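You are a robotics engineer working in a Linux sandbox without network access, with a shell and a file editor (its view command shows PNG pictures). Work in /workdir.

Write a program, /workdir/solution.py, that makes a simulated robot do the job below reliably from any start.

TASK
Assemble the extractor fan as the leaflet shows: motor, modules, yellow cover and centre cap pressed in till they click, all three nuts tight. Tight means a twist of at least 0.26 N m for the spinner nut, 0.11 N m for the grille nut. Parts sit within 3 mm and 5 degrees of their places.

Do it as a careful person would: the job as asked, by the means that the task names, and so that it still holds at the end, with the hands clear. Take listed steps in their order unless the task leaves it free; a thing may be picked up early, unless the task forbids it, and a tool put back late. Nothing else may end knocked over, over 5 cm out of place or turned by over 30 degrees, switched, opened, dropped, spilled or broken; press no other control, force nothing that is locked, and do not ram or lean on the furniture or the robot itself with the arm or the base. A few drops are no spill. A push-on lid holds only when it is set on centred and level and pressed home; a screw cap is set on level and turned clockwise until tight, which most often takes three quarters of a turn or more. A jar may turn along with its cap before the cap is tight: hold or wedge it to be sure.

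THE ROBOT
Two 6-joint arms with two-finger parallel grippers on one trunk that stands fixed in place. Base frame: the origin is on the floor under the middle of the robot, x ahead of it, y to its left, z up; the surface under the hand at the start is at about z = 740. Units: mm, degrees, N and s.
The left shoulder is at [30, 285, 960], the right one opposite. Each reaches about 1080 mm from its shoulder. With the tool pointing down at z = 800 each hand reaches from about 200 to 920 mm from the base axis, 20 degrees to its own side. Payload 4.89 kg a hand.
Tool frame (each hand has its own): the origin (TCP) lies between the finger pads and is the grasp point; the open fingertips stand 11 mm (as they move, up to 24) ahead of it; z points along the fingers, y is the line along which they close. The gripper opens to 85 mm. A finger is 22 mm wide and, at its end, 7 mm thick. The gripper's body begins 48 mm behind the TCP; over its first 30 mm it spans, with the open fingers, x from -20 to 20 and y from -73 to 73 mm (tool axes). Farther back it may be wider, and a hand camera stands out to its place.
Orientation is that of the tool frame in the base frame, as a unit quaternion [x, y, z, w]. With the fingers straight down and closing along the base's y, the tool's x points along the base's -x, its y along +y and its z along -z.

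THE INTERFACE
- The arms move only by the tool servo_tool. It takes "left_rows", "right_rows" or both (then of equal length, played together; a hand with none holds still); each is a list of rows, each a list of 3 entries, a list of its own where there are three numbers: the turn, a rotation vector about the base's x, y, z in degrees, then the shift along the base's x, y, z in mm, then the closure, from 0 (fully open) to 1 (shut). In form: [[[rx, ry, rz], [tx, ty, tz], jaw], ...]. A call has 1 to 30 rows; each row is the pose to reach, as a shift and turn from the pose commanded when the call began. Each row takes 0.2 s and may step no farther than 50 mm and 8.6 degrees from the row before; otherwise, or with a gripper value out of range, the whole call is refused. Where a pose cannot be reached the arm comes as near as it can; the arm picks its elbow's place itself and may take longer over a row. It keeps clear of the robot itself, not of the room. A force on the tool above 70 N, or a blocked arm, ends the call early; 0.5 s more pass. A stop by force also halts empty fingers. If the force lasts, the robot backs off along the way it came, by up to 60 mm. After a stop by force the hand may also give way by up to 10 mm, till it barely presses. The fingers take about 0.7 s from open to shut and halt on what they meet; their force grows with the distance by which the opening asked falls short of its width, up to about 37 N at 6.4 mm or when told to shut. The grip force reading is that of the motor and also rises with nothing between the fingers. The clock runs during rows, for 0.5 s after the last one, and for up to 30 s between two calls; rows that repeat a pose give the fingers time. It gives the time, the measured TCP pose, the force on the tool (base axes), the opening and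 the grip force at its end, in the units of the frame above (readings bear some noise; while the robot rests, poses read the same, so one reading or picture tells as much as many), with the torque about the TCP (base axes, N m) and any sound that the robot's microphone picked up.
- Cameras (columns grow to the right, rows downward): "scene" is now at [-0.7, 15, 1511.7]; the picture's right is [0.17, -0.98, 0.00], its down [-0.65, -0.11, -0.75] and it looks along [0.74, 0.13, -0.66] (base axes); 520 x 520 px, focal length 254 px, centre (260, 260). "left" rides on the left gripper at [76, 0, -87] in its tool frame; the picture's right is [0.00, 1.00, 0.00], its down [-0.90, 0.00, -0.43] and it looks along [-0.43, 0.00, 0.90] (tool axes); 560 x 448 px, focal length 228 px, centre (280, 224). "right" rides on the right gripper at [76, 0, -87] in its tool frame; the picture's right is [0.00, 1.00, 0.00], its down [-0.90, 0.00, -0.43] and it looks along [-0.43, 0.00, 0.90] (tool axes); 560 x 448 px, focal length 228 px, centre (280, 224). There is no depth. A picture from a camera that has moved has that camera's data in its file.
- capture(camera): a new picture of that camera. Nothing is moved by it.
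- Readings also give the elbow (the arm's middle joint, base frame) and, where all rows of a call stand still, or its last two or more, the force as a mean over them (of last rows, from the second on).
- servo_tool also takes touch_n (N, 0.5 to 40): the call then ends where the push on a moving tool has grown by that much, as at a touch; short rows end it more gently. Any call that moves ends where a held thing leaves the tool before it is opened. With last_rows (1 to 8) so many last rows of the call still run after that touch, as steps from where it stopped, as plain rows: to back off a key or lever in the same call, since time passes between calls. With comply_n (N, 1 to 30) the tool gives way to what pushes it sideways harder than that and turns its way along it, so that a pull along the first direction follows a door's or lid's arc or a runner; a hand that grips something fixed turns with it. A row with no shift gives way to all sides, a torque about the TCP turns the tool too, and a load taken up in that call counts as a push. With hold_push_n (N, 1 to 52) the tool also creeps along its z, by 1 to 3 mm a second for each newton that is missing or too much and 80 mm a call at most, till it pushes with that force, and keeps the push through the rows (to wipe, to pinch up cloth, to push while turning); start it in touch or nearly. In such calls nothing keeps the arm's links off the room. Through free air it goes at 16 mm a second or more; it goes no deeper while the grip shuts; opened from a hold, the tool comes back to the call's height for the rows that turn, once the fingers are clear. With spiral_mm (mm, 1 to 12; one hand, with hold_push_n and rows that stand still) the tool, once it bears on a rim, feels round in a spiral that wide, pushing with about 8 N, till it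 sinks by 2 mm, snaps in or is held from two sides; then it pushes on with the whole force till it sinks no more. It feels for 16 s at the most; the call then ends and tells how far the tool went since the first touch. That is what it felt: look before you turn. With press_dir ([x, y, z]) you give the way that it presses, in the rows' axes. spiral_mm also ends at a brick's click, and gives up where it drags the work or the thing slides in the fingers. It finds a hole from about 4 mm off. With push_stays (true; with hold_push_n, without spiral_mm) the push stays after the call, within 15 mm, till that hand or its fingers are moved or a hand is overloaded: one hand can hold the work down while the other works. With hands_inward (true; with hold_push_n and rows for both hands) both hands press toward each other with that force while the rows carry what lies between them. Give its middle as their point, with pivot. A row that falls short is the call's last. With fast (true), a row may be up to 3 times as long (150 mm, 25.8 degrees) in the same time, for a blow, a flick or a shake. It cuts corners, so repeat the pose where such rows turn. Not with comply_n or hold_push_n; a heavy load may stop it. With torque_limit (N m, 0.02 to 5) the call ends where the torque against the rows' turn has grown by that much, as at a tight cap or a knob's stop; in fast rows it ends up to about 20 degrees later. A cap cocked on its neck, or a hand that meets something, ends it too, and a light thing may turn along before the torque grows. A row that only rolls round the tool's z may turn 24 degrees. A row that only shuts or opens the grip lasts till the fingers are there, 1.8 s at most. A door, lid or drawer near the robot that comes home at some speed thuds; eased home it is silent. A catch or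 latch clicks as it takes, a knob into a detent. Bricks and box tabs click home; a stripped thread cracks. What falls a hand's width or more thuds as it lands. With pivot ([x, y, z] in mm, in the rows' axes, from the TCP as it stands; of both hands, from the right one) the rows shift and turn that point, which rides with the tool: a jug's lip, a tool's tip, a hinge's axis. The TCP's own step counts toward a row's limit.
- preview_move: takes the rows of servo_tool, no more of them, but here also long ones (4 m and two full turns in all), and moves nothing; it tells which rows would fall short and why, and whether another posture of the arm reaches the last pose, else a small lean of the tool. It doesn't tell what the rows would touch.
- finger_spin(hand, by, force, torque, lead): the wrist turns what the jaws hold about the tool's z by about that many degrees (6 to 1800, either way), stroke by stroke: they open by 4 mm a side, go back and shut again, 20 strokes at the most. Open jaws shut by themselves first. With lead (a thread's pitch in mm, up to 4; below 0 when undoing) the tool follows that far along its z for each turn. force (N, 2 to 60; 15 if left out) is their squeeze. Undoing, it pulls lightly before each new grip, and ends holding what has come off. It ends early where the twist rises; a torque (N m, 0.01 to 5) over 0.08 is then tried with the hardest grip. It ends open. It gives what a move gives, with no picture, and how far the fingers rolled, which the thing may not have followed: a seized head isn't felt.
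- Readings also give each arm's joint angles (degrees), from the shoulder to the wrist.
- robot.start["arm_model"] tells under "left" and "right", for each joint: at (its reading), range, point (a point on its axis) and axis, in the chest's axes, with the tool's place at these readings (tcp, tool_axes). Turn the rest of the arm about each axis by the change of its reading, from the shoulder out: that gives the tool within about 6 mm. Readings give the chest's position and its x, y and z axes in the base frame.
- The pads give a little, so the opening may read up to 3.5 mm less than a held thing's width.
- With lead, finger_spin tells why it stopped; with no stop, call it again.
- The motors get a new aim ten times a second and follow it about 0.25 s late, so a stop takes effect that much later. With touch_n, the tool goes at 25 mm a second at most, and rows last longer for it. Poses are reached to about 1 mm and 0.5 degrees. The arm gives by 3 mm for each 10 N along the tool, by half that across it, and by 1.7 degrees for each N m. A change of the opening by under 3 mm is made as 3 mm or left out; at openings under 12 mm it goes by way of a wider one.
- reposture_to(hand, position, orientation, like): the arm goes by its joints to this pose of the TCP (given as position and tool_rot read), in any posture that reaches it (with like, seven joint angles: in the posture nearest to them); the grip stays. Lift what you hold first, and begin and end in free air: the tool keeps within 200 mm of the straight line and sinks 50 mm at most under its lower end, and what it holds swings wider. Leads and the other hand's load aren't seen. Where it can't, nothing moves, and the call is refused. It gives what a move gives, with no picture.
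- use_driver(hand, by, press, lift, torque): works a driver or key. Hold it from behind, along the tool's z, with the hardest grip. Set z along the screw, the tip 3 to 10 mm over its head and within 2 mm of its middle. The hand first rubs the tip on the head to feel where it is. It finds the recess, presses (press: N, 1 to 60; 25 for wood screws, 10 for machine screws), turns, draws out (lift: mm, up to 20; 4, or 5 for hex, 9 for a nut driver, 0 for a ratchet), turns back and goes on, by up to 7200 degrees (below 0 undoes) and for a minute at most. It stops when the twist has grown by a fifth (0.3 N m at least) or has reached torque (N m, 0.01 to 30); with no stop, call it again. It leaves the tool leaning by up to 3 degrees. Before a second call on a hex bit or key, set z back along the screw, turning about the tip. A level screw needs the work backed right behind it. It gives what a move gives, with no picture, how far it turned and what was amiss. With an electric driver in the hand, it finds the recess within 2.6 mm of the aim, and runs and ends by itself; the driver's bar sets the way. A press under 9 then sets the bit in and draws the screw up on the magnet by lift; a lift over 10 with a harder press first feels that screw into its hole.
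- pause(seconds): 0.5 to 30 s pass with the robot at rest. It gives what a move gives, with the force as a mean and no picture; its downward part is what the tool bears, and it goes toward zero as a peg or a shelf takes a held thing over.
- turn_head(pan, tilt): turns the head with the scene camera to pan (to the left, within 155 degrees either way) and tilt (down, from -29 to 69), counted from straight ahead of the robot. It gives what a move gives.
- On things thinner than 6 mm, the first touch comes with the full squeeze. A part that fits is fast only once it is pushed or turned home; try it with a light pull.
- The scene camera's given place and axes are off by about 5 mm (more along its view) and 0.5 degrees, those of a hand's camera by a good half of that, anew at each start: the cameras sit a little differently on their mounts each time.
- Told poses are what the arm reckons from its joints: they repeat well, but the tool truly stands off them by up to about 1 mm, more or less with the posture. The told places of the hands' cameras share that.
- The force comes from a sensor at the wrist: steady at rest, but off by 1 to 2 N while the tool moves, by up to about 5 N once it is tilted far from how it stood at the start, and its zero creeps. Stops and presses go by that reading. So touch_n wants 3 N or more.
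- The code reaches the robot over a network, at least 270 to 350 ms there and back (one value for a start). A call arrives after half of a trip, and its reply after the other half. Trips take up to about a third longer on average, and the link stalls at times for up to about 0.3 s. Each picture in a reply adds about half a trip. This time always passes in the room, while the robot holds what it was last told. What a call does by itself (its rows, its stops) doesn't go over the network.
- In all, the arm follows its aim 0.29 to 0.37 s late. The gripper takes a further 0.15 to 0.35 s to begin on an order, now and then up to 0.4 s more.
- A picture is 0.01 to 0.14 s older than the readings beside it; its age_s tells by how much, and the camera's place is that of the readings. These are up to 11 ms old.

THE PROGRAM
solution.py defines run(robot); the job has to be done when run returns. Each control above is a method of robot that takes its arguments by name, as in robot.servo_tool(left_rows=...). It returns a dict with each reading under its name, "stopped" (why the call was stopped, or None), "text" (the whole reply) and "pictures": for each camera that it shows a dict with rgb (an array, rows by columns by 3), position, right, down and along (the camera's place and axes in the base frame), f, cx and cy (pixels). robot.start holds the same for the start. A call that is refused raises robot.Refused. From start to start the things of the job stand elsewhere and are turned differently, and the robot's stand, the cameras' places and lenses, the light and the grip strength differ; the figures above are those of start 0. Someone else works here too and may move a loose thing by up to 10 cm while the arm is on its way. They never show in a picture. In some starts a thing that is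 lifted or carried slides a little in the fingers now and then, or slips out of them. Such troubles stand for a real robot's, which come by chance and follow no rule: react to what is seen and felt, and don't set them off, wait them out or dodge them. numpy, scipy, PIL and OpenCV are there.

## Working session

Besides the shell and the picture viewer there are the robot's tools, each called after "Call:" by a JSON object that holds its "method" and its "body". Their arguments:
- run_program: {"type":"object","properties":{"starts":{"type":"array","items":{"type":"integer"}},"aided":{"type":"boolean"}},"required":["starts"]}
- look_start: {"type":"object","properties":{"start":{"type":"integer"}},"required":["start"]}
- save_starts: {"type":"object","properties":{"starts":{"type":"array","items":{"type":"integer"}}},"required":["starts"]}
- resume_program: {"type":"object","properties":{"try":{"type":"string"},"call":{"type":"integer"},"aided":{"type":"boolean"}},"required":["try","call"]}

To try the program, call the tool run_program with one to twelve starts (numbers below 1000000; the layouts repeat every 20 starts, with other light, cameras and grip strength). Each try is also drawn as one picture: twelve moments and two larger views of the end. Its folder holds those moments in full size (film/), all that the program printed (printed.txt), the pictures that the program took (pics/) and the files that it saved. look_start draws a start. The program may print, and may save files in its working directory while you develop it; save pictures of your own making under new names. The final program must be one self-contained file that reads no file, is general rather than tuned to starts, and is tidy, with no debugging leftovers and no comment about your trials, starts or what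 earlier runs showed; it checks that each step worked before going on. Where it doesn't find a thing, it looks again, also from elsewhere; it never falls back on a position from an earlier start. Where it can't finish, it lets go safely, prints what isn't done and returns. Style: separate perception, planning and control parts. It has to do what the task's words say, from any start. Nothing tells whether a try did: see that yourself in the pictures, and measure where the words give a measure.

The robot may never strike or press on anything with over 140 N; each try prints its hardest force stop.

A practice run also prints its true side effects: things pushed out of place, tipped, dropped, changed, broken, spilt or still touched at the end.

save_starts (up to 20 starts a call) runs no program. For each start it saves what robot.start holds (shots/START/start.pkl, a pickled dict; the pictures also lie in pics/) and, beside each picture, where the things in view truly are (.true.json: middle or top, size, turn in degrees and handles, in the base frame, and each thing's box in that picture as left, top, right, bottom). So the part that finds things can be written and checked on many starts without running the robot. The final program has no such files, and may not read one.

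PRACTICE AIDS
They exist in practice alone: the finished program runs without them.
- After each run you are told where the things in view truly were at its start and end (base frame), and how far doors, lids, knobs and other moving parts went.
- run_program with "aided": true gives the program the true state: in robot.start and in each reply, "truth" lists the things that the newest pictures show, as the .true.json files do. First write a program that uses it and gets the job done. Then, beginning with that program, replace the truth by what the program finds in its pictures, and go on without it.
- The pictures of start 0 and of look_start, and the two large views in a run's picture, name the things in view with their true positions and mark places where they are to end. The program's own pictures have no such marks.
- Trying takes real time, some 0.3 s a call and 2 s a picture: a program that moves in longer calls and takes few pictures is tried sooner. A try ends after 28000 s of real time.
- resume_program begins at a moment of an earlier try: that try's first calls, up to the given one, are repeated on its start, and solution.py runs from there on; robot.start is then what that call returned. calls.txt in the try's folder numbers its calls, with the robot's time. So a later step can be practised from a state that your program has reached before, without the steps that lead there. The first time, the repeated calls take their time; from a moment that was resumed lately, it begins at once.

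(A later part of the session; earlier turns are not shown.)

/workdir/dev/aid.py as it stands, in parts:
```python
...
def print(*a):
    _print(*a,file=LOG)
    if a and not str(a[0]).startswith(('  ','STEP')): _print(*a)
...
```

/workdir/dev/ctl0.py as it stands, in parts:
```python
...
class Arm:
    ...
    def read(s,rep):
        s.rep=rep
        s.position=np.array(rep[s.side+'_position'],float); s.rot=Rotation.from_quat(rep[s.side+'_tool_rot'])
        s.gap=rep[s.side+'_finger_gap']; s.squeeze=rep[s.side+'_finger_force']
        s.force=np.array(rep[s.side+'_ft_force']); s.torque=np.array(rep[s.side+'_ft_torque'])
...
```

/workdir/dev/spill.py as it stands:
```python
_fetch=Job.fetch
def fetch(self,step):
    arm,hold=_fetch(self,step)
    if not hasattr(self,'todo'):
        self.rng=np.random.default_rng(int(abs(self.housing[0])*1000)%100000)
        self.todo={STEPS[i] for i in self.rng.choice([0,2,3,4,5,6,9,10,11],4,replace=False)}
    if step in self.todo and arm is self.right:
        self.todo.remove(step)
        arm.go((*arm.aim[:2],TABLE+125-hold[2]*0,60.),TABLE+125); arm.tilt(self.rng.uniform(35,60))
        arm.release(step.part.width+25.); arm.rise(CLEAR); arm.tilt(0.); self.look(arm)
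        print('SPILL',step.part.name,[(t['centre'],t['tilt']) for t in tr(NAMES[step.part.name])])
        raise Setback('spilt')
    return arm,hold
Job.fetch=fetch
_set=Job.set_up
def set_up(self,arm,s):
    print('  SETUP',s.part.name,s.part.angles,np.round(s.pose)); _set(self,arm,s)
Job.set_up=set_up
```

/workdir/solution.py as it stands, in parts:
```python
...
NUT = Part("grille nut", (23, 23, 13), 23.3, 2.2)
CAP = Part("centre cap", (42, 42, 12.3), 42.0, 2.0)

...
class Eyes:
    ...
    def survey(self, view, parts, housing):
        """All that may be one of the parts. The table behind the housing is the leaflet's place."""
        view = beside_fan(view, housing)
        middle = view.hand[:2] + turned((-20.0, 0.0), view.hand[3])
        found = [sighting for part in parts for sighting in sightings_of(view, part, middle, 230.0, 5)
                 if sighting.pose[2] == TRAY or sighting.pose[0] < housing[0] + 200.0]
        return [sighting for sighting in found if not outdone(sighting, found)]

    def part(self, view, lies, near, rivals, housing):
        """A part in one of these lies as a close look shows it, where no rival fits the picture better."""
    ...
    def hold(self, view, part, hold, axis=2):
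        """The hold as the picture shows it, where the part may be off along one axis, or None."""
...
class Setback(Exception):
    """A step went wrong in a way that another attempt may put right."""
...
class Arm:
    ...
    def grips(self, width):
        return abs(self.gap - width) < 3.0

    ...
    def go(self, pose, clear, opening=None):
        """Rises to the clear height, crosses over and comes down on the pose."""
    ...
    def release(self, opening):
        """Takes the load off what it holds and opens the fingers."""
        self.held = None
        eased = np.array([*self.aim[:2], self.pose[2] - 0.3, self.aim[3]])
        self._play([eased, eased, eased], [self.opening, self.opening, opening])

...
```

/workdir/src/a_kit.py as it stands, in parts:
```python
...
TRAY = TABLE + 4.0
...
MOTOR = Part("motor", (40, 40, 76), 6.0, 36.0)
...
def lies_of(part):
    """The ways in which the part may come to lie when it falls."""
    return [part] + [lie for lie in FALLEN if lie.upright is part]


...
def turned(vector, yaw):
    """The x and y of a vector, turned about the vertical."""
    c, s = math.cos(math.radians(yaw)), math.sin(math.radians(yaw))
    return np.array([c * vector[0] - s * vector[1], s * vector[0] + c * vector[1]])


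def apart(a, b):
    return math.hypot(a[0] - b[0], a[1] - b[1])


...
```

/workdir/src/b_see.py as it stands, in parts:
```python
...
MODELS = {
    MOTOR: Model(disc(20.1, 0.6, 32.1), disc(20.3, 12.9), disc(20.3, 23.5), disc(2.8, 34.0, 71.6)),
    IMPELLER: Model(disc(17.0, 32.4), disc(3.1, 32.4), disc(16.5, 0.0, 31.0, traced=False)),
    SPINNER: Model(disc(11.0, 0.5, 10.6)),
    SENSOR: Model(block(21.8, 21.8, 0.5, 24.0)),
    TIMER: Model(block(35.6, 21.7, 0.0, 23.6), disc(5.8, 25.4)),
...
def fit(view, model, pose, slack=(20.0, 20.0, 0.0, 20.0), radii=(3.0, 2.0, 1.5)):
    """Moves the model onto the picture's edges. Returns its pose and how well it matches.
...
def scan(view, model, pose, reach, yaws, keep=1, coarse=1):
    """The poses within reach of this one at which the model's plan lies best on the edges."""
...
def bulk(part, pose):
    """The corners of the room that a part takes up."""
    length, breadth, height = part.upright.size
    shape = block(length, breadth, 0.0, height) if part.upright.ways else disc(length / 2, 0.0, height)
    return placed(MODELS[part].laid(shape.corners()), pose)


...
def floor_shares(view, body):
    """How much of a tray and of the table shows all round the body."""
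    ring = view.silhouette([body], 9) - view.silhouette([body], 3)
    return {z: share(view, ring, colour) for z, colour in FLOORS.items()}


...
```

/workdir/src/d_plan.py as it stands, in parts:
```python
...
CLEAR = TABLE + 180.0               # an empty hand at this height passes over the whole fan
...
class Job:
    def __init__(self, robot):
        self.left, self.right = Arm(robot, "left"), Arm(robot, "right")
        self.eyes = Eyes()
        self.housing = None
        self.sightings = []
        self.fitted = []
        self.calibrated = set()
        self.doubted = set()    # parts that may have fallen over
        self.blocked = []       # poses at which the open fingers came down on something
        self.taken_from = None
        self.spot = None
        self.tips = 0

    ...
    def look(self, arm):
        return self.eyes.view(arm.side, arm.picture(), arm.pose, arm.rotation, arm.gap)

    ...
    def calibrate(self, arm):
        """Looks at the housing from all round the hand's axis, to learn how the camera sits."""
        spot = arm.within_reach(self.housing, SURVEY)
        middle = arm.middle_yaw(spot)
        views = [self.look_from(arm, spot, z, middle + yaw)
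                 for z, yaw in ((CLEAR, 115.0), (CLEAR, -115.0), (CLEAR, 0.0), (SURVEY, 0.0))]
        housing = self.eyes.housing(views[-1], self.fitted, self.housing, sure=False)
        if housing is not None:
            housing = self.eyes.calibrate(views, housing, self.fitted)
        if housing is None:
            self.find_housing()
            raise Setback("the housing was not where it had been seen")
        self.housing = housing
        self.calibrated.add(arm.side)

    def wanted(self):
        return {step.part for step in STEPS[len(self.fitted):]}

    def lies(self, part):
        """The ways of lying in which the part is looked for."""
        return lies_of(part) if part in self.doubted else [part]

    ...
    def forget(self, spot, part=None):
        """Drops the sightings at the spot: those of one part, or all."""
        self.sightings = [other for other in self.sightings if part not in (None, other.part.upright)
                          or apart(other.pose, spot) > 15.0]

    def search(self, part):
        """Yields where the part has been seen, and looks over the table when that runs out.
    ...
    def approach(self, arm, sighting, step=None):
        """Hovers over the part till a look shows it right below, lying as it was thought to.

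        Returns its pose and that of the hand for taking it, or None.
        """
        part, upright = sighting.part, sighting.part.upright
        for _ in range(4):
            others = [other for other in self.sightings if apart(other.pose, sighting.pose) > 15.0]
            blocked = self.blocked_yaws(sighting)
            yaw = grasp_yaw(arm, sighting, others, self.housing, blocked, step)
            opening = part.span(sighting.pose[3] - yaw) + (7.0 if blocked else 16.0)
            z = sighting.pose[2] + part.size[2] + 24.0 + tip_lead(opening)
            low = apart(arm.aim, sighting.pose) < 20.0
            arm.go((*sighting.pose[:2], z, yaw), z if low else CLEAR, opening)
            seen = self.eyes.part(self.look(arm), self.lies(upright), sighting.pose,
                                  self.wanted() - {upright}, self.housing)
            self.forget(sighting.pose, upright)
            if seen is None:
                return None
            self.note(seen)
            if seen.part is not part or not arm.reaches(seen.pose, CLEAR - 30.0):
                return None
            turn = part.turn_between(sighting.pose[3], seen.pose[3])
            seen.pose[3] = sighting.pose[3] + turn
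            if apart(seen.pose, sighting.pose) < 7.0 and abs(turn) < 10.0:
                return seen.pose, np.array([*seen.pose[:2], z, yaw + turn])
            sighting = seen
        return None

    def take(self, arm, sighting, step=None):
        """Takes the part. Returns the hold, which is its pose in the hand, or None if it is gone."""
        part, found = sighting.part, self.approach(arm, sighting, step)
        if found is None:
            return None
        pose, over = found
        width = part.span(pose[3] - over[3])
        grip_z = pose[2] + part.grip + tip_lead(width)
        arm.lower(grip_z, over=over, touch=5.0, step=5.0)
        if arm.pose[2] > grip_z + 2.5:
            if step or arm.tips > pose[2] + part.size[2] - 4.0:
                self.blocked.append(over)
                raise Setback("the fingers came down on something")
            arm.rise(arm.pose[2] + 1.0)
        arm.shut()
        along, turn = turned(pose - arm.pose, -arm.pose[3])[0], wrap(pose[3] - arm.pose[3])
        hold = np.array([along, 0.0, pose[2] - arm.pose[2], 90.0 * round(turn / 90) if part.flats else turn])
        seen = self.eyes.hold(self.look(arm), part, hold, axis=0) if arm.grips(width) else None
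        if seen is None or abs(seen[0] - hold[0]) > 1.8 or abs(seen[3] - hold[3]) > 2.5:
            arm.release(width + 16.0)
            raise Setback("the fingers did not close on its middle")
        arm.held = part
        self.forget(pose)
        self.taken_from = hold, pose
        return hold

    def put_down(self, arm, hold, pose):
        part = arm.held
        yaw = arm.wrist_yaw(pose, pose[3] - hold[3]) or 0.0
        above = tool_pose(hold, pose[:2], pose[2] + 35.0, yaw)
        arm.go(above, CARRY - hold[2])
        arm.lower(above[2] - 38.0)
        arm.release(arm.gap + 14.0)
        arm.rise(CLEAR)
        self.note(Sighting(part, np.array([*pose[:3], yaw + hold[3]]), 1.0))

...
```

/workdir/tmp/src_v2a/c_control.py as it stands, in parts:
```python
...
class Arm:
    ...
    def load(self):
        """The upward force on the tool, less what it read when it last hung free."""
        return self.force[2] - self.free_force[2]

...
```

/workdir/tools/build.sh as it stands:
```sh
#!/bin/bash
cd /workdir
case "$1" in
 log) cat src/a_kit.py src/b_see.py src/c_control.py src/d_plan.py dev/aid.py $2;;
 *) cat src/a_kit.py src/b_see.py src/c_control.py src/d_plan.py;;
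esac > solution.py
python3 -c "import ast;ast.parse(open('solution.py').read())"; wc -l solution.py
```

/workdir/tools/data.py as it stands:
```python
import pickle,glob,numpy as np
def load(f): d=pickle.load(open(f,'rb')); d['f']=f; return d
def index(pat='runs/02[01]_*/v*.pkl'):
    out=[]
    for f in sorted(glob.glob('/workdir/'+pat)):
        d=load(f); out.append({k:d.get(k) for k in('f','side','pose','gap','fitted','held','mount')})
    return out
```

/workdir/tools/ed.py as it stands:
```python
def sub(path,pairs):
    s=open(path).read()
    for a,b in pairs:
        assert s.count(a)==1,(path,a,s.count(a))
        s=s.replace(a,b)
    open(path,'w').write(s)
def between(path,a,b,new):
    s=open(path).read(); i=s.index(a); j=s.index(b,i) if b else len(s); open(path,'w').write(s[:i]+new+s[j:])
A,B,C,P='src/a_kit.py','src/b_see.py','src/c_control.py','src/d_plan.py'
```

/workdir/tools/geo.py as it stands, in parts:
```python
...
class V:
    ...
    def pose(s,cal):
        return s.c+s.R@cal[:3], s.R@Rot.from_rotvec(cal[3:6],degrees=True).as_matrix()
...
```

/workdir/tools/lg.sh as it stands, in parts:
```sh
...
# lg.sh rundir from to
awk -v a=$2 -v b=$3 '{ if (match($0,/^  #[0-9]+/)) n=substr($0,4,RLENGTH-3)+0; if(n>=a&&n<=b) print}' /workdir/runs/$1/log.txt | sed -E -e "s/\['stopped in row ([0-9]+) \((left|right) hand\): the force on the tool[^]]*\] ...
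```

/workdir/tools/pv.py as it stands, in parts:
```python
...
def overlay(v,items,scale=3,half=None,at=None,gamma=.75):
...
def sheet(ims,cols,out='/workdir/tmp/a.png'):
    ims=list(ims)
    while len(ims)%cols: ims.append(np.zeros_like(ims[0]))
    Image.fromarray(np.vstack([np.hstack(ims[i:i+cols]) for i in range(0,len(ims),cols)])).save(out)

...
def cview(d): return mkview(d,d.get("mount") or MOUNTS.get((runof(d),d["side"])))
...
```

```bash
cd /workdir && cat > tmp/t40.py <<'EOF'
import re,glob,collections,numpy as np
G=collections.defaultdict(list)
for f in sorted(glob.glob('runs/0[12]*/log.txt')):
    step=None; last=None
    for l in open(f):
        if l.startswith('STEP'): step=l[5:].split(' t=')[0]
        m=re.search(r'n=(\d+) .* g=([\d.]+)/(\d+)',l)
        if m: last=float(m.group(2))
        if 'EYES hold' in l and "'axis', 0" in l: G[step].append(last)
        if m and int(m.group(3))>20 and 'torque_limit' not in l and int(m.group(1))>12 and 'nut' in step and re.search(r'p=\[[^]]*, 8[5-7]\d\.\d\]',l): G[step+' regrip'].append(last)
for k in G: print(k,len(G[k]),np.percentile(G[k],[0,2,50,98,100]).round(1))
EOF
./py tmp/t40.py; cat > tmp/t41.py <<'EOF'
exec(open('/workdir/tools/pv.py').read())
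lie=lies_of(MOTOR)[1]; ims=[]
for f in sorted(glob.glob('runs/028_start33/v*.pkl'))[7:]:
    d=pickle.load(open(f,'rb')); d['f']=f; v=cview(d); at=np.array([768.,-461,740,0])
    if d['side']!='right' or apart(v.hand,at)>330: continue
    P=scan(v,MODELS[lie],np.array([*at[:2],TRAY,0]),30.,np.arange(-180,180,3.),1,2)
    p,m=fit(v,MODELS[lie],P[0]*(1,1,0,1)+(0,0,740,0))
    print(f,np.round(v.hand),np.round(p),m and round(m.score,2),m and round(m.weakest,2),floor_shares(v,bulk(lie,p)),[np.round(x) for x in scan(v,MODELS[lie],np.array([*(v.hand[:2]+turned((-20,0),v.hand[3])),TRAY,0]),230.,np.arange(-180,180,3.),5,2) if apart(x,at)<30])
    ims.append(overlay(v,[(MODELS[lie],p)],3,60,at))
sheet(ims[:4],4)
EOF
./py tmp/t41.py
```

```text
runs/028_start33/v018.pkl [ 732. -294.  805.    0.] [ 781. -475.  740.    0.] 0.17 0.01 {744.0: np.float64(0.0), 740.0: np.float64(1.0)} []
runs/028_start33/v024.pkl [ 732. -294.  920.   60.] [ 782. -446.  740.   46.] 0.68 0.66 {744.0: np.float64(0.002986857825567503), 740.0: np.float64(0.9922341696535245)} [array([ 776., -440.,  744.,   48.]), array([ 786., -448.,  744.,   39.])]
runs/028_start33/v026.pkl [ 603. -222.  975.   -0.] [ 770. -434.  740.   47.] 0.44 0.22 {744.0: np.float64(0.0), 740.0: np.float64(0.9786096256684492)} [array([ 773., -438.,  744.,   54.])]
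runs/028_start33/v032.pkl [ 628. -342.  975.   30.] [ 779. -442.  740.   51.] 0.47 0.38 {744.0: np.float64(0.07439953134153486), 740.0: np.float64(0.8939660222612771)} [array([ 774., -440.,  744.,   60.]), array([ 786., -442.,  744.,  138.])]Traceback (most recent call last):
  File "/workdir/tmp/t40.py", line 10, in <module>
    if m and int(m.group(3))>20 and 'torque_limit' not in l and int(m.group(1))>12 and 'nut' in step and re.search(r'p=\[[^]]*, 8[5-7]\d\.\d\]',l): G[step+' regrip'].append(last)
                                                                                       ^^^^^^^^^^^^^
TypeError: argument of type 'NoneType' is not iterable
```

View /workdir/tmp/a.png

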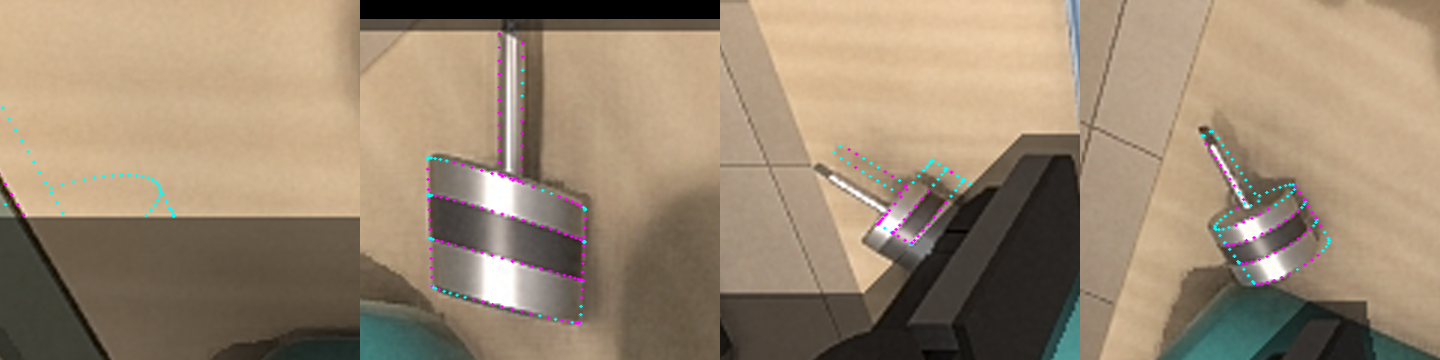

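```bash
cd /workdir && sed -i "s/step=None; last=None/step=''; last=None/" tmp/t40.py && ./py tmp/t40.py; ./py - <<'EOF'
import glob,pickle,json
L=set()
for f in glob.glob('/workdir/shots/*/pics/*scene*.true.json')+glob.glob('/workdir/shots/*/*scene*.true.json'):
    T=json.load(open(f)); T=T if isinstance(T,list) else T.get('things',T.get('truth'))
    h=[t for t in T if t['name']=='fan housing']; l=[t for t in T if 'leaflet' in t['name']]
    if h and l: L.add((round(l[0]['centre'][0]-h[0]['centre'][0]),round(l[0]['centre'][1]-h[0]['centre'][1]),tuple(l[0]['size'])))
print(sorted(L))
EOF
```

```text
spinner nut regrip 324 [21.4 21.4 21.7 22.1 22.1]
grille nut regrip 196 [23.  23.1 23.6 24.2 24.2]
motor 35 [ 5.9  5.9  6.  16.2 37.7]
impeller 28 [32.8 32.8 33.1 33.4 33.5]
spinner nut 39 [13.2 19.4 21.6 22.1 22.1]
humidity sensor 44 [21.8 21.8 22.1 24.  24. ]
timer 40 [21.8 21.8 22.1 26.7 36.1]
capacitor 29 [21.4 21.6 22.1 22.1 22.1]
terminal cover 38 [20.7 20.7 20.8 56.9 57.7]
insect screen 23 [43.9 43.9 44.1 45.6 45.6]
grille 23 [41.9 41.9 42.  42.2 42.2]
grille nut 64 [13.2 23.  23.2 24.1 24.2]
centre cap 38 [41.2 41.3 41.7 42.8 44.5]
 139 [ 5.9  5.9 22.1 42.  42.2]
[(324, -10, (420.0, 193.0, 265.0)), (345, -49, (420.0, 193.0, 265.0)), (380, -76, (420.0, 193.0, 265.0))]
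```

```bash
cd /workdir && cat > tmp/e.py <<'EOF'
exec(open('tools/ed.py').read())
sub(A,[('(42, 42, 12.3), 42.0, 2.0)','(42, 42, 12.3), 41.6, 2.0)')])
sub(C,[('return abs(self.gap - width) < 3.0','return -3.0 < self.gap - width < 2.3')])
sub(B,[('''                 if sighting.pose[2] == TRAY or sighting.pose[0] < housing[0] + 200.0]
''','''                 if sighting.pose[2] == TRAY or sighting.pose[0] < housing[0] + 200.0
                 or abs(sighting.pose[1] - housing[1]) > 330.0]
''')])
sub(P,[('''        housing = self.eyes.housing(views[-1], self.fitted, self.housing, sure=False)
        if housing is not None:
            housing = self.eyes.calibrate(views, housing, self.fitted)
''','''        rough = self.eyes.housing(views[-1], self.fitted, self.housing, sure=False)
        housing = self.eyes.calibrate(views, self.housing if rough is None else rough, self.fitted)
'''),
('''            arm.go((*sighting.pose[:2], z, yaw), z if low else CLEAR, opening)
            seen = self.eyes.part(self.look(arm), self.lies(upright), sighting.pose,
                                  self.wanted() - {upright}, self.housing)
            self.forget(sighting.pose, upright)
''','''            self.forget(sighting.pose, upright)
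            arm.go((*sighting.pose[:2], z, yaw), z if low else CLEAR, opening)
            seen = self.eyes.part(self.look(arm), self.lies(upright), sighting.pose,
                                  self.wanted() - {upright}, self.housing)
'''),
('''        seen = self.eyes.hold(self.look(arm), part, hold, axis=0) if arm.grips(width) else None
        if seen is None or abs(seen[0] - hold[0]) > 1.8 or abs(seen[3] - hold[3]) > 2.5:
            arm.release(width + 16.0)
            raise Setback("the fingers did not close on its middle")
''','''        if not arm.grips(width) or (step and not self.held_as(arm, part, hold)):
            self.blocked.append(over)
            arm.release(width + 16.0)
            raise Setback("the fingers did not close on its middle")
'''),
('''    def put_down(self''','''    def held_as(self, arm, part, hold):
        seen = self.eyes.hold(self.look(arm), part, hold, axis=0)
        return seen is not None and abs(seen[0] - hold[0]) < 1.8 and abs(seen[3] - hold[3]) < 2.5

    def put_down(self'''),
("# poses at which the open fingers came down on something","# poses of the hand from which a part could not be taken"),
])
EOF
./py tmp/e.py; tools/build.sh log dev/spill.py; sed -n '/^class Job/,/def run/p' src/d_plan.py | head -3; awk 'length>110' solution.py | head -3; cat src/*.py | awk 'length>105' | wc -l;  cat src/*.py | awk 'length>100' | wc -l
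```

```text
1577 solution.py
class Job:
    def __init__(self, robot):
        self.left, self.right = Arm(robot, "left"), Arm(robot, "right")
NAMES={'motor':'fan motor','impeller':'fan impeller','spinner nut':'spinner nut','humidity sensor':'humidity sensor','timer':'timer module','capacitor':'motor capacitor','terminal cover':'terminal cover','insect screen':'insect screen','grille':'front grille','grille nut':'grille nut','centre cap':'centre cap'}
                ex=[l[:60]+'..'+l[-25:] if len(l)>90 else l for l in rep['text'].split('\n') if not l.startswith(STD)]
                print(f"  #{Dev.n} t={rep['t']} {side[0]} n={len(k.get(side+'_rows',[]))} p={p} y={math.degrees(math.atan2(x[1],x[0])):.0f} F={rep[side+'_ft_force']} Tz={rep[side+'_ft_torque'][2]} g={rep[side+'_finger_gap']}/{rep[side+'_finger_force']:.0f}",o or '',ex or '','|',*[f"{t['name'][-4:]}{[int(v) for v in (*t['centre'][:2],t['foot_top_z'][0],t['yaw'],t['tilt'])]}" for t in T])
11
36
```

Call:
{"method": "run_program", "body": {"starts": [33,41,47,30,24,34,36,51], "aided": true}}

```text
start 33: the program ran to its end; ended at 980 s after 372 calls; force stops 0; side effects: none; picture: runs/029_start33/film.png
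truly, at the start (base frame, mm): fan housing middle [558.0, 109.0, 802.0], turned 163.0 degrees; fan impeller middle [726.0, -138.0, 760.0], turned -93.0 degrees; motor capacitor middle [598.0, -263.0, 760.0], turned -93.0 degrees; insect screen middle [560.0, 420.0, 753.0], turned -90.0 degrees; front grille middle [725.0, 420.0, 778.0], turned -90.0 degrees; fan motor middle [731.0, -294.0, 782.0], turned -93.0 degrees; spinner nut middle [656.0, -301.0, 750.0], turned -93.0 degrees; timer module middle [615.0, -113.0, 756.0], turned -93.0 degrees; humidity sensor middle [600.0, -178.0, 756.0], turned -93.0 degrees; terminal cover middle [540.0, -125.0, 752.0], turned -93.0 degrees; grille nut middle [535.0, -214.0, 750.0], turned -93.0 degrees; grille nut middle [531.0, -289.0, 750.0], turned -93.0 degrees; centre cap middle [659.0, -237.0, 750.0], turned 137.0 degrees; module tray middle [641.0, -205.0, 745.0], turned -93.0 degrees; yellow t-shirt middle [933.0, -305.0, 776.0], its own corners (two of the hem, then the upper outer ends) [[854.0, -310.0, 745.0], [926.0, -302.0, 745.0], [983.0, -404.0, 745.0], [878.0, -229.0, 745.0]], the middle of its top edge [1017.0, -328.0, 749.0], 21% lying open; small washing tub middle [930.0, -315.0, 785.0], turned -90.0 degrees
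truly, at the end (base frame, mm): fan housing middle [557.0, 108.0, 802.0], turned 158.0 degrees; fan impeller middle [557.0, 110.0, 816.0], turned -70.0 degrees; insect screen middle [558.0, 108.0, 835.0], turned -109.0 degrees; front grille middle [557.0, 108.0, 836.0], turned 158.0 degrees; timer module middle [635.0, 148.0, 818.0], turned 158.0 degrees; terminal cover middle [573.0, 27.0, 815.0], turned 158.0 degrees; grille nut middle [625.0, 82.0, 857.0], turned 15.0 degrees; grille nut middle [489.0, 135.0, 857.0], turned 35.0 degrees; centre cap middle [557.0, 108.0, 870.0], turned -90.0 degrees; green parts tray middle [665.0, 420.0, 745.0], turned -90.0 degrees; module tray middle [634.0, -219.0, 745.0], turned -90.0 degrees
SPILL spinner nut [([631.0, -327.0, 750.0], 180)]
Trying the spinner nut again: spilt.
SPILL grille nut [([462.0, -288.0, 746.0], 180), ([529.0, -434.0, 746.0], 0)]
Trying the grille nut again: spilt.
Trying the grille nut again: the fingers came down on something.
Trying the grille nut again: the fingers came down on something.
The fan is assembled.
END t 979.5 cpu 94

start 41: the program ran to its end; ended at 1280 s after 470 calls; force stops 0; side effects: none; picture: runs/029_start41/film.png
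truly, at the start (base frame, mm): fan housing middle [669.0, 61.0, 802.0], turned 9.0 degrees; fan impeller middle [827.0, -161.0, 760.0], turned -88.0 degrees; motor capacitor middle [711.0, -297.0, 760.0], turned -88.0 degrees; insect screen middle [686.0, 429.0, 753.0], turned -100.0 degrees; front grille middle [848.0, 401.0, 778.0], turned -100.0 degrees; fan motor middle [847.0, -317.0, 782.0], turned -88.0 degrees; spinner nut middle [772.0, -330.0, 750.0], turned -88.0 degrees; timer module middle [715.0, -147.0, 756.0], turned -88.0 degrees; humidity sensor middle [705.0, -212.0, 756.0], turned -88.0 degrees; terminal cover middle [640.0, -165.0, 752.0], turned -88.0 degrees; grille nut middle [644.0, -255.0, 750.0], turned -88.0 degrees; grille nut middle [647.0, -330.0, 750.0], turned -88.0 degrees; centre cap middle [769.0, -255.0, 750.0], turned -88.0 degrees; module tray middle [748.0, -236.0, 745.0], turned -88.0 degrees
truly, at the end (base frame, mm): fan housing middle [669.0, 61.0, 802.0], turned 5.0 degrees; fan impeller middle [669.0, 62.0, 816.0], turned -81.0 degrees; insect screen middle [670.0, 61.0, 835.0], turned -115.0 degrees; front grille middle [669.0, 61.0, 836.0], turned 5.0 degrees; fan motor middle [669.0, 61.0, 804.0], turned -77.0 degrees; grille nut middle [597.0, 55.0, 857.0], turned -50.0 degrees; grille nut middle [742.0, 67.0, 857.0], turned -108.0 degrees; centre cap middle [669.0, 61.0, 870.0], turned -75.0 degrees; green parts tray middle [789.0, 411.0, 745.0], turned -100.0 degrees
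SPILL capacitor [([703.0, -313.0, 755.0], 90)]
Trying the capacitor again: spilt.
Trying the capacitor again: the capacitor slipped out of the fingers.
SPILL terminal cover [([694.0, -188.0, 752.0], 0)]
Trying the terminal cover again: spilt.
SPILL grille nut [([887.0, -290.0, 756.0], 90), ([743.0, 67.0, 857.0], 0)]
Trying the grille nut again: spilt.
Trying the grille nut again: the fingers came down on something.
Trying the grille nut again: the fingers came down on something.
SPILL centre cap [([706.0, -348.0, 750.0], 180)]
Trying the centre cap again: spilt.
The fan is assembled.
END t 1279.5 cpu 129

start 47: the program ran to its end; ended at 359 s after 128 calls; force stops 0; side effects: none; picture: runs/029_start47/film.png
truly, at the start (base frame, mm): fan housing middle [643.0, -47.0, 802.0], turned 14.0 degrees; fan impeller middle [729.0, -290.0, 760.0], turned -92.0 degrees; motor capacitor middle [602.0, -417.0, 760.0], turned -92.0 degrees; insect screen middle [560.0, 270.0, 753.0], turned -90.0 degrees; front grille middle [725.0, 270.0, 778.0], turned -90.0 degrees; fan motor middle [736.0, -447.0, 782.0], turned -92.0 degrees; spinner nut middle [661.0, -454.0, 750.0], turned -92.0 degrees; timer module middle [618.0, -268.0, 756.0], turned -92.0 degrees; humidity sensor middle [598.0, -316.0, 756.0], turned 36.0 degrees; terminal cover middle [542.0, -280.0, 752.0], turned -92.0 degrees; grille nut middle [539.0, -370.0, 750.0], turned -92.0 degrees; grille nut middle [536.0, -445.0, 750.0], turned -92.0 degrees; centre cap middle [664.0, -379.0, 750.0], turned -92.0 degrees; module tray middle [645.0, -359.0, 745.0], turned -92.0 degrees; green parts tray middle [665.0, 270.0, 745.0], turned -90.0 degrees
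truly, at the end (base frame, mm): fan housing middle [644.0, -47.0, 802.0], turned 12.0 degrees; fan impeller middle [643.0, -46.0, 816.0], turned -94.0 degrees; motor capacitor middle [602.0, -417.0, 760.0], turned -92.0 degrees; insect screen middle [560.0, 270.0, 753.0], turned -90.0 degrees; front grille middle [725.0, 270.0, 778.0], turned -90.0 degrees; fan motor middle [644.0, -47.0, 804.0], turned -98.0 degrees; spinner nut middle [644.0, -47.0, 839.0], turned -113.0 degrees; timer module middle [619.0, -265.0, 756.0], turned -94.0 degrees; humidity sensor middle [617.0, -301.0, 755.0], turned 121.0 degrees; terminal cover middle [542.0, -280.0, 752.0], turned -92.0 degrees; grille nut middle [539.0, -370.0, 750.0], turned -92.0 degrees; grille nut middle [536.0, -445.0, 750.0], turned -92.0 degrees; centre cap middle [664.0, -379.0, 750.0], turned -92.0 degrees; module tray middle [645.0, -359.0, 745.0], turned -92.0 degrees; green parts tray middle [665.0, 270.0, 745.0], turned -90.0 degrees
Trying the motor again: the motor slipped out of the fingers.
SPILL humidity sensor [([617.0, -301.0, 755.0], 90)]
Trying the humidity sensor again: spilt.
Trying the humidity sensor again: the fingers came down on something.
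Trying the humidity sensor again: the fingers came down on something.
Trying the humidity sensor again: the fingers came down on something.
Trying the humidity sensor again: the fingers came down on something.
Trying the humidity sensor again: the fingers came down on something.
Trying the humidity sensor again: the fingers came down on something.
Trying the humidity sensor again: the fingers came down on something.
Stopped: the humidity sensor could not be fitted. Not done: humidity sensor, timer, capacitor, terminal cover, insect screen, grille, grille nut, grille nut, centre cap.
END t 358.6 cpu 60

start 30: the program ran to its end; ended at 1208 s after 453 calls; force stops 0; side effects: none; picture: runs/029_start30/film.png
truly, at the start (base frame, mm): fan housing middle [619.0, -7.0, 802.0], turned -74.0 degrees; fan impeller middle [720.0, -253.0, 760.0], turned -87.0 degrees; motor capacitor middle [606.0, -391.0, 760.0], turned -87.0 degrees; insect screen middle [555.0, 291.0, 753.0], turned -94.0 degrees; front grille middle [720.0, 280.0, 778.0], turned -94.0 degrees; fan motor middle [742.0, -408.0, 782.0], turned -87.0 degrees; spinner nut middle [668.0, -422.0, 750.0], turned -87.0 degrees; timer module middle [607.0, -241.0, 756.0], turned -87.0 degrees; humidity sensor middle [599.0, -306.0, 756.0], turned -87.0 degrees; terminal cover middle [533.0, -260.0, 752.0], turned -87.0 degrees; grille nut middle [539.0, -350.0, 750.0], turned -87.0 degrees; grille nut middle [543.0, -425.0, 750.0], turned -87.0 degrees; centre cap middle [664.0, -347.0, 750.0], turned -87.0 degrees; module tray middle [642.0, -329.0, 745.0], turned -87.0 degrees; green parts tray middle [660.0, 284.0, 745.0], turned -94.0 degrees; fan leaflet middle [916.0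, -79.0, 873.0], turned -89.0 degrees
truly, at the end (base frame, mm): fan housing middle [619.0, -9.0, 802.0], turned -76.0 degrees; fan impeller middle [618.0, -7.0, 816.0], turned -73.0 degrees; insect screen middle [619.0, -9.0, 835.0], turned -122.0 degrees; front grille middle [619.0, -9.0, 836.0], turned -76.0 degrees; timer module middle [541.0, 31.0, 818.0], turned -76.0 degrees; terminal cover middle [676.0, 52.0, 815.0], turned 104.0 degrees; grille nut middle [637.0, -80.0, 857.0], turned 171.0 degrees; grille nut middle [601.0, 62.0, 857.0], turned 138.0 degrees; centre cap middle [619.0, -9.0, 870.0], turned -51.0 degrees; module tray middle [644.0, -324.0, 745.0], turned -87.0 degrees; green parts tray middle [660.0, 284.0, 745.0], turned -94.0 degrees
SPILL spinner nut []
Trying the spinner nut again: spilt.
SPILL terminal cover [([514.0, -346.0, 758.0], 98)]
Trying the terminal cover again: spilt.
SPILL grille nut [([582.0, -264.0, 756.0], 90)]
Trying the grille nut again: spilt.
SPILL centre cap [([584.0, -443.0, 750.0], 180)]
Trying the centre cap again: spilt.
The fan is assembled.
END t 1207.5 cpu 122

start 24: the program ran to its end; ended at 273 s after 104 calls; force stops 0; side effects: none; picture: runs/029_start24/film.png
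truly, at the start (base frame, mm): fan housing middle [622.0, 154.0, 802.0], turned 168.0 degrees; fan impeller middle [775.0, -119.0, 760.0], turned -96.0 degrees; motor capacitor middle [640.0, -236.0, 760.0], turned -96.0 degrees; insect screen middle [607.0, 429.0, 753.0], turned -90.0 degrees; front grille middle [772.0, 428.0, 778.0], turned -90.0 degrees; fan motor middle [772.0, -276.0, 782.0], turned -96.0 degrees; spinner nut middle [696.0, -278.0, 750.0], turned -96.0 degrees; timer module middle [666.0, -88.0, 756.0], turned -96.0 degrees; humidity sensor middle [650.0, -181.0, 756.0], turned -140.0 degrees; terminal cover middle [590.0, -95.0, 752.0], turned -96.0 degrees; grille nut middle [580.0, -185.0, 750.0], turned -96.0 degrees; grille nut middle [572.0, -259.0, 750.0], turned -96.0 degrees; centre cap middle [704.0, -203.0, 750.0], turned -96.0 degrees; green parts tray middle [712.0, 429.0, 745.0], turned -90.0 degrees; module tray middle [686.0, -181.0, 745.0], turned -96.0 degrees
truly, at the end (base frame, mm): fan housing middle [622.0, 154.0, 802.0], turned 168.0 degrees; fan impeller middle [623.0, 156.0, 816.0], turned -108.0 degrees; motor capacitor middle [640.0, -236.0, 760.0], turned -96.0 degrees; insect screen middle [607.0, 429.0, 753.0], turned -90.0 degrees; front grille middle [772.0, 428.0, 778.0], turned -90.0 degrees; fan motor middle [622.0, 154.0, 804.0], turned -64.0 degrees; timer module middle [666.0, -88.0, 756.0], turned -96.0 degrees; humidity sensor middle [650.0, -181.0, 756.0], turned -140.0 degrees; terminal cover middle [590.0, -95.0, 752.0], turned -96.0 degrees; grille nut middle [580.0, -185.0, 750.0], turned -96.0 degrees; grille nut middle [572.0, -259.0, 750.0], turned -96.0 degrees; centre cap middle [704.0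, -203.0, 750.0], turned -96.0 degrees; green parts tray middle [712.0, 429.0, 745.0], turned -90.0 degrees; module tray middle [686.0, -181.0, 745.0], turned -96.0 degrees
SPILL spinner nut [([666.0, -199.0, 755.0], 88)]
Trying the spinner nut again: spilt.
Trying the spinner nut again: the fingers came down on something.
Trying the spinner nut again: the fingers came down on something.
Trying the spinner nut again: the fingers came down on something.
Trying the spinner nut again: the fingers came down on something.
Trying the spinner nut again: the fingers came down on something.
Trying the spinner nut again: the fingers came down on something.
Trying the spinner nut again: the fingers came down on something.
Stopped: the spinner nut could not be fitted. Not done: spinner nut, humidity sensor, timer, capacitor, terminal cover, insect screen, grille, grille nut, grille nut, centre cap.
END t 272.9 cpu 65

start 34: the program ran to its end; ended at 1144 s after 416 calls; force stops 0; side effects: none; picture: runs/029_start34/film.png
truly, at the start (base frame, mm): fan housing middle [668.0, 119.0, 802.0], turned 108.0 degrees; fan impeller middle [777.0, -118.0, 760.0], turned -90.0 degrees; motor capacitor middle [655.0, -250.0, 760.0], turned -90.0 degrees; insect screen middle [645.0, 475.0, 753.0], turned -100.0 degrees; front grille middle [808.0, 447.0, 778.0], turned -100.0 degrees; fan motor middle [790.0, -275.0, 782.0], turned -90.0 degrees; spinner nut middle [715.0, -285.0, 750.0], turned -90.0 degrees; timer module middle [665.0, -100.0, 756.0], turned -90.0 degrees; humidity sensor middle [653.0, -165.0, 756.0], turned -90.0 degrees; terminal cover middle [590.0, -115.0, 752.0], turned -90.0 degrees; grille nut middle [590.0, -205.0, 750.0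], turned -90.0 degrees; grille nut middle [590.0, -280.0, 750.0], turned -90.0 degrees; centre cap middle [739.0, -210.0, 750.0], turned 116.0 degrees; module tray middle [695.0, -190.0, 745.0], turned -90.0 degrees; green parts tray middle [749.0, 457.0, 745.0], turned -100.0 degrees; yellow t-shirt middle [983.0, -305.0, 776.0], its own corners (two of the hem, then the upper outer ends) [[904.0, -310.0, 745.0], [976.0, -302.0, 745.0], [1033.0, -404.0, 745.0], [928.0, -229.0, 745.0]], the middle of its top edge [1067.0, -328.0, 749.0], 21% lying open
truly, at the end (base frame, mm): fan housing middle [669.0, 119.0, 802.0], turned 107.0 degrees; fan impeller middle [670.0, 120.0, 816.0], turned -114.0 degrees; motor capacitor middle [589.0, 160.0, 822.0], turned 145.0 degrees; insect screen middle [669.0, 119.0, 835.0], turned -111.0 degrees; front grille middle [669.0, 119.0, 836.0], turned 107.0 degrees; fan motor middle [669.0, 119.0, 804.0], turned -69.0 degrees; spinner nut middle [669.0, 119.0, 839.0], turned -70.0 degrees; terminal cover middle [615.0, 55.0, 815.0], turned -74.0 degrees; grille nut middle [690.0, 49.0, 857.0], turned -145.0 degrees; grille nut middle [647.0, 189.0, 857.0], turned -10.0 degrees; centre cap middle [669.0, 119.0, 870.0], turned 146.0 degrees; green parts tray middle [749.0, 457.0, 745.0], turned -100.0 degrees; module tray middle [695.0, -184.0, 745.0], turned -90.0 degrees
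SPILL spinner nut [([698.0, -312.0, 750.0], 0)]
Trying the spinner nut again: spilt.
Trying the spinner nut again: the fingers did not close on its middle.
Trying the spinner nut again: the fingers came down on something.
SPILL capacitor [([704.0, -158.0, 755.0], 90)]
Trying the capacitor again: spilt.
SPILL terminal cover [([569.0, -188.0, 752.0], 180)]
Trying the terminal cover again: spilt.
SPILL grille nut [([567.0, -246.0, 750.0], 0), ([647.0, 189.0, 857.0], 0)]
Trying the grille nut again: spilt.
The fan is assembled.
END t 1143.5 cpu 113

start 36: the program ran to its end; ended at 927 s after 337 calls; force stops 0; side effects: none; picture: runs/029_start36/film.png
truly, at the start (base frame, mm): fan housing middle [776.0, -7.0, 802.0], turned -170.0 degrees; fan impeller middle [883.0, -237.0, 760.0], turned -93.0 degrees; motor capacitor middle [754.0, -362.0, 760.0], turned -93.0 degrees; insect screen middle [738.0, 370.0, 753.0], turned -96.0 degrees; front grille middle [902.0, 353.0, 778.0], turned -96.0 degrees; fan motor middle [888.0, -394.0, 782.0], turned -93.0 degrees; spinner nut middle [812.0, -400.0, 750.0], turned -93.0 degrees; timer module middle [772.0, -213.0, 756.0], turned -93.0 degrees; humidity sensor middle [757.0, -277.0, 756.0], turned -93.0 degrees; terminal cover middle [697.0, -224.0, 752.0], turned -93.0 degrees; grille nut middle [692.0, -314.0, 750.0], turned -93.0 degrees; grille nut middle [688.0, -389.0, 750.0], turned -93.0 degrees; centre cap middle [816.0, -325.0, 750.0], turned -93.0 degrees; module tray middle [797.0, -304.0, 745.0], turned -93.0 degrees
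truly, at the end (base frame, mm): fan housing middle [776.0, -7.0, 802.0], turned -175.0 degrees; fan impeller middle [776.0, -6.0, 816.0], turned -87.0 degrees; motor capacitor middle [720.0, -76.0, 822.0], turned 137.0 degrees; insect screen middle [776.0, -7.0, 835.0], turned -119.0 degrees; front grille middle [776.0, -8.0, 836.0], turned -175.0 degrees; spinner nut middle [776.0, -7.0, 839.0], turned -47.0 degrees; terminal cover middle [827.0, -73.0, 815.0], turned -175.0 degrees; grille nut middle [703.0, -13.0, 857.0], turned 48.0 degrees; centre cap middle [776.0, -8.0, 870.0], turned -73.0 degrees
SPILL spinner nut [([779.0, -333.0, 750.0], 180)]
Trying the spinner nut again: spilt.
SPILL humidity sensor [([750.0, -289.0, 756.0], 0)]
Trying the humidity sensor again: spilt.
Trying the centre cap again: the right hand could not be tilted.
The fan is assembled.
END t 927.0 cpu 93

start 51: the program ran to its end; ended at 1275 s after 460 calls; force stops 0; side effects: none; picture: runs/029_start51/film.png
truly, at the start (base frame, mm): fan housing middle [774.0, 136.0, 802.0], turned 94.0 degrees; fan impeller middle [872.0, -146.0, 760.0], turned -89.0 degrees; motor capacitor middle [753.0, -280.0, 760.0], turned -89.0 degrees; insect screen middle [710.0, 439.0, 753.0], turned -90.0 degrees; front grille middle [875.0, 440.0, 778.0], turned -90.0 degrees; fan motor middle [889.0, -302.0, 782.0], turned -89.0 degrees; spinner nut middle [814.0, -313.0, 750.0], turned -89.0 degrees; timer module middle [760.0, -130.0, 756.0], turned -89.0 degrees; humidity sensor middle [749.0, -195.0, 756.0], turned -89.0 degrees; terminal cover middle [685.0, -146.0, 752.0], turned -89.0 degrees; grille nut middle [687.0, -236.0, 750.0], turned -89.0 degrees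; grille nut middle [689.0, -311.0, 750.0], turned -89.0 degrees; centre cap middle [812.0, -238.0, 750.0], turned -89.0 degrees; module tray middle [792.0, -219.0, 745.0], turned -89.0 degrees
truly, at the end (base frame, mm): fan housing middle [775.0, 136.0, 802.0], turned 94.0 degrees; fan impeller middle [776.0, 137.0, 816.0], turned -113.0 degrees; insect screen middle [776.0, 136.0, 835.0], turned -95.0 degrees; front grille middle [776.0, 136.0, 836.0], turned 94.0 degrees; fan motor middle [775.0, 136.0, 804.0], turned -110.0 degrees; grille nut middle [771.0, 209.0, 857.0], turned -21.0 degrees; grille nut middle [780.0, 64.0, 857.0], turned 159.0 degrees; centre cap middle [776.0, 136.0, 872.0], turned -100.0 degrees
Trying the motor again: the motor slipped out of the fingers.
SPILL capacitor [([797.0, -166.0, 755.0], 90)]
Trying the capacitor again: spilt.
Trying the capacitor again: the capacitor slipped out of the fingers.
SPILL terminal cover [([578.0, -245.0, 748.0], 0)]
Trying the terminal cover again: spilt.
The fan is assembled.
END t 1275.1 cpu 149
```

```bash
cd /workdir && awk '/^STEP centre cap/{p=1} p' runs/029_start51/log.txt | grep -v "look right\|EYES survey" | sed -E -e "s/, /,/g" -e "s/  +/ /g" -e "s/'//g" -e "s/ t=[0-9.]+//" -e 's/sing\[.*//' | cut -c1-230 | tail -22; grep -h "centre cap" runs/029_start51/*.txt | tail -2 | cut -c1-200; ls runs/029_start51 | grep -v pkl
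```

```text
 #445 look left centre cap
 EYES part 0.1s (up,0,[522.7,-0.6,740.0,-0.6],err,[-1.3,-0.6,0.0,0.0],0.85)
 #446 l n=8 p=[522.5,-0.9,764.6] y=0 F=[0.2,-0.2,0.9] Tz=0.01 g=58.4/0 {touch_n: 5.0} | cap[524,0,740,-89,0] 
 #447 l n=1 p=[522.6,-0.9,764.8] y=0 F=[0.2,-0.3,0.7] Tz=0.01 g=42.0/30 | cap[524,-1,740,-89,0] 
 #448 look left centre cap
 EYES hold 0.1s (axis,0,hold,[0.1,0.0,-24.8,-0.6],seen-hold,[0.3,0.0,0.0,0.0],true-hold,[1.2,-0.1,0.0,0.0])
 #449 l n=12 p=[776.3,136.3,909.3] y=-11 F=[-0.3,0.1,-0.3] Tz=0.02 g=42.0/29 | cap[777,137,884,-100,0] 
 #450 look left centre cap
 EYES hold 0.2s (axis,2,hold,[0.1,0.0,-24.8,-0.6],seen-hold,[-0.0,-0.0,0.4,0.0],true-hold,[0.4,0.8,0.5,0.0])
 EYES housing 0.4s ([775.2,135.6,740.0,93.3],err,[0.2,-0.4,-0.7],0.85)
 #451 l n=13 p=[774.8,135.5,892.1] y=-11 F=[0.3,0.1,0.0] Tz=0.01 g=42.0/30 {touch_n: 4.0} [stopped in row 12 (left hand): the force on the tool changed..far along as the tool got] | cap[776,136,867,-100,0] 
 #452 l n=2 p=[774.6,135.6,889.9] y=-11 F=[0.1,-0.3,1.3] Tz=0.01 g=42.0/29 {touch_n: 6.0} [stopped in row 2 (left hand): the force on the tool changed ..far along as the tool got] | cap[776,136,865,-100,0] 
 #453 l n=1 p=[774.7,135.6,889.8] y=-11 F=[-0.7,-0.1,6.2] Tz=0.01 g=42.0/30 {touch_n: 6.0} | cap[776,136,865,-100,0] 
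 #454 l n=3 p=[774.7,135.6,889.8] y=-11 F=[0.3,-0.4,0.6] Tz=0.01 g=50.4/0 [heard: snap] | cap[776,136,865,-100,0] 
 #455 l n=1 p=[774.8,135.8,910.9] y=-11 F=[0.2,-0.5,-0.7] Tz=0.01 g=50.4/0 | cap[776,136,865,-100,0] 
 #456 l n=1 p=[774.8,135.6,911.3] y=-11 F=[0.1,-0.6,-0.5] Tz=0.01 g=0.0/23 | cap[776,136,865,-100,0] 
 #457 l n=7 p=[775.0,135.5,901.4] y=-11 F=[0.0,-0.2,1.4] Tz=0.02 g=0.0/20 {touch_n: 3.0} [stopped in row 7 (left hand): the force on the tool changed ..far along as the tool got] | cap[776,136,865,-100,0] 
 #458 l n=6 p=[774.9,135.4,901.2] y=-11 F=[-5.5,1.8,29.2] Tz=0.02 g=0.0/21 {hold_push_n: 28.0} | cap[776,136,865,-100,0] 
 #459 l n=1 p=[775.0,135.3,926.5] y=-11 F=[-0.1,-0.1,0.3] Tz=-0.02 g=0.0/23 | cap[776,136,865,-100,0] 
The fan is assembled.
 #460 l n=12 p=[429.4,429.7,989.4] y=0 F=[0.4,-0.3,0.3] Tz=0.0 g=85.2/0 | cap[776,136,865,-100,0] 
END t 1275.1 cpu 149
  #448 look left centre cap
  #450 look left centre cap
calls.txt
film
film.png
log.txt
pics
printed.txt
solution.py
```

```bash
cd /workdir && awk '/^SPILL/{p=1} p' runs/029_start47/log.txt | grep "TOUCH\|stopped\|touch_n" | sed -E -e "s/, /,/g" -e "s/  +/ /g" -e "s/'//g" -e "s/ t=[0-9.]+//" -e 's/sing\[.*//' -e 's/\[stopped.*got\]/T/'| cut -c1-170; awk '/^SPILL/{p=1} p' runs/029_start24/log.txt | grep "TOUCH\|stopped\|touch_n" | sed -E -e "s/, /,/g" -e "s/  +/ /g" -e "s/'//g" -e "s/ t=[0-9.]+//" -e 's/sing\[.*//' -e 's/\[stopped.*got\]/T/'| cut -c1-170; cat > tmp/t41.py <<'EOF'
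exec(open('/workdir/tools/pv.py').read())
ims=[]
for r in ('47','24'):
  for f in sorted(glob.glob(f'runs/029_start{r}/v*.pkl'))[-2:]:
    d=pickle.load(open(f,'rb')); d['f']=f; v=cview(d); at=np.array([*v.hand[:2],750,0])
    ims.append(overlay(v,[],2,90,at))
sheet(ims,4)
EOF
./py tmp/t41.py
```

```text
 #102 r n=9 p=[616.4,-301.0,790.3] y=-59 F=[0.6,0.1,1.9] Tz=0.0 g=38.1/0 {touch_n: 5.0} T | nsor[617,-301,744,121,90] 
 #106 r n=9 p=[617.1,-300.6,791.6] y=31 F=[0.3,0.5,1.5] Tz=0.0 g=29.2/0 {touch_n: 5.0} T | nsor[617,-301,744,121,90] 
 #110 r n=9 p=[617.3,-300.8,791.6] y=-58 F=[0.4,-0.3,1.8] Tz=0.01 g=29.2/0 {touch_n: 5.0} T | nsor[617,-301,744,121,90] 
 #114 r n=9 p=[617.2,-300.6,791.5] y=31 F=[0.5,0.3,1.3] Tz=0.0 g=29.2/0 {touch_n: 5.0} T | nsor[617,-301,744,121,90] 
 #118 r n=9 p=[616.8,-300.7,791.6] y=-58 F=[1.1,-0.3,1.2] Tz=-0.01 g=29.2/0 {touch_n: 5.0} T | nsor[617,-301,744,121,90] 
 #122 r n=9 p=[617.2,-301.5,791.6] y=31 F=[0.3,-0.2,1.5] Tz=0.01 g=29.2/0 {touch_n: 5.0} T | nsor[617,-301,744,121,90] 
 #126 r n=9 p=[616.7,-300.4,791.5] y=-58 F=[0.5,-0.5,0.9] Tz=0.0 g=29.2/0 {touch_n: 5.0} T | nsor[617,-301,744,121,90] 
 #74 r n=9 p=[665.1,-199.9,791.2] y=-83 F=[-0.7,-0.2,1.0] Tz=0.02 g=29.2/0 {touch_n: 5.0} T | nut[666,-199,744,99,88] 
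 #82 r n=9 p=[665.3,-199.7,791.4] y=7 F=[-0.4,-0.5,0.6] Tz=0.02 g=28.8/0 {touch_n: 5.0} T | nut[666,-199,744,99,88] 
 #86 r n=9 p=[664.3,-199.7,791.9] y=-83 F=[-0.5,-0.2,1.1] Tz=0.02 g=19.9/0 {touch_n: 5.0} T | nut[666,-199,744,99,88] 
 #90 r n=9 p=[664.8,-198.8,791.6] y=6 F=[-0.6,-0.1,1.0] Tz=0.02 g=28.8/0 {touch_n: 5.0} T | nut[666,-199,744,99,88] 
 #94 r n=9 p=[664.3,-200.0,791.8] y=-84 F=[-0.5,-0.5,0.8] Tz=0.02 g=19.9/0 {touch_n: 5.0} T | nut[666,-199,744,99,88] 
 #98 r n=9 p=[664.5,-199.0,791.3] y=6 F=[-0.3,0.1,0.8] Tz=0.03 g=28.8/0 {touch_n: 5.0} T | nut[666,-199,744,99,88] 
 #102 r n=9 p=[664.4,-197.7,792.0] y=-82 F=[-0.4,-0.1,0.9] Tz=0.02 g=19.9/0 {touch_n: 5.0} T | nut[666,-199,744,99,88] 
```

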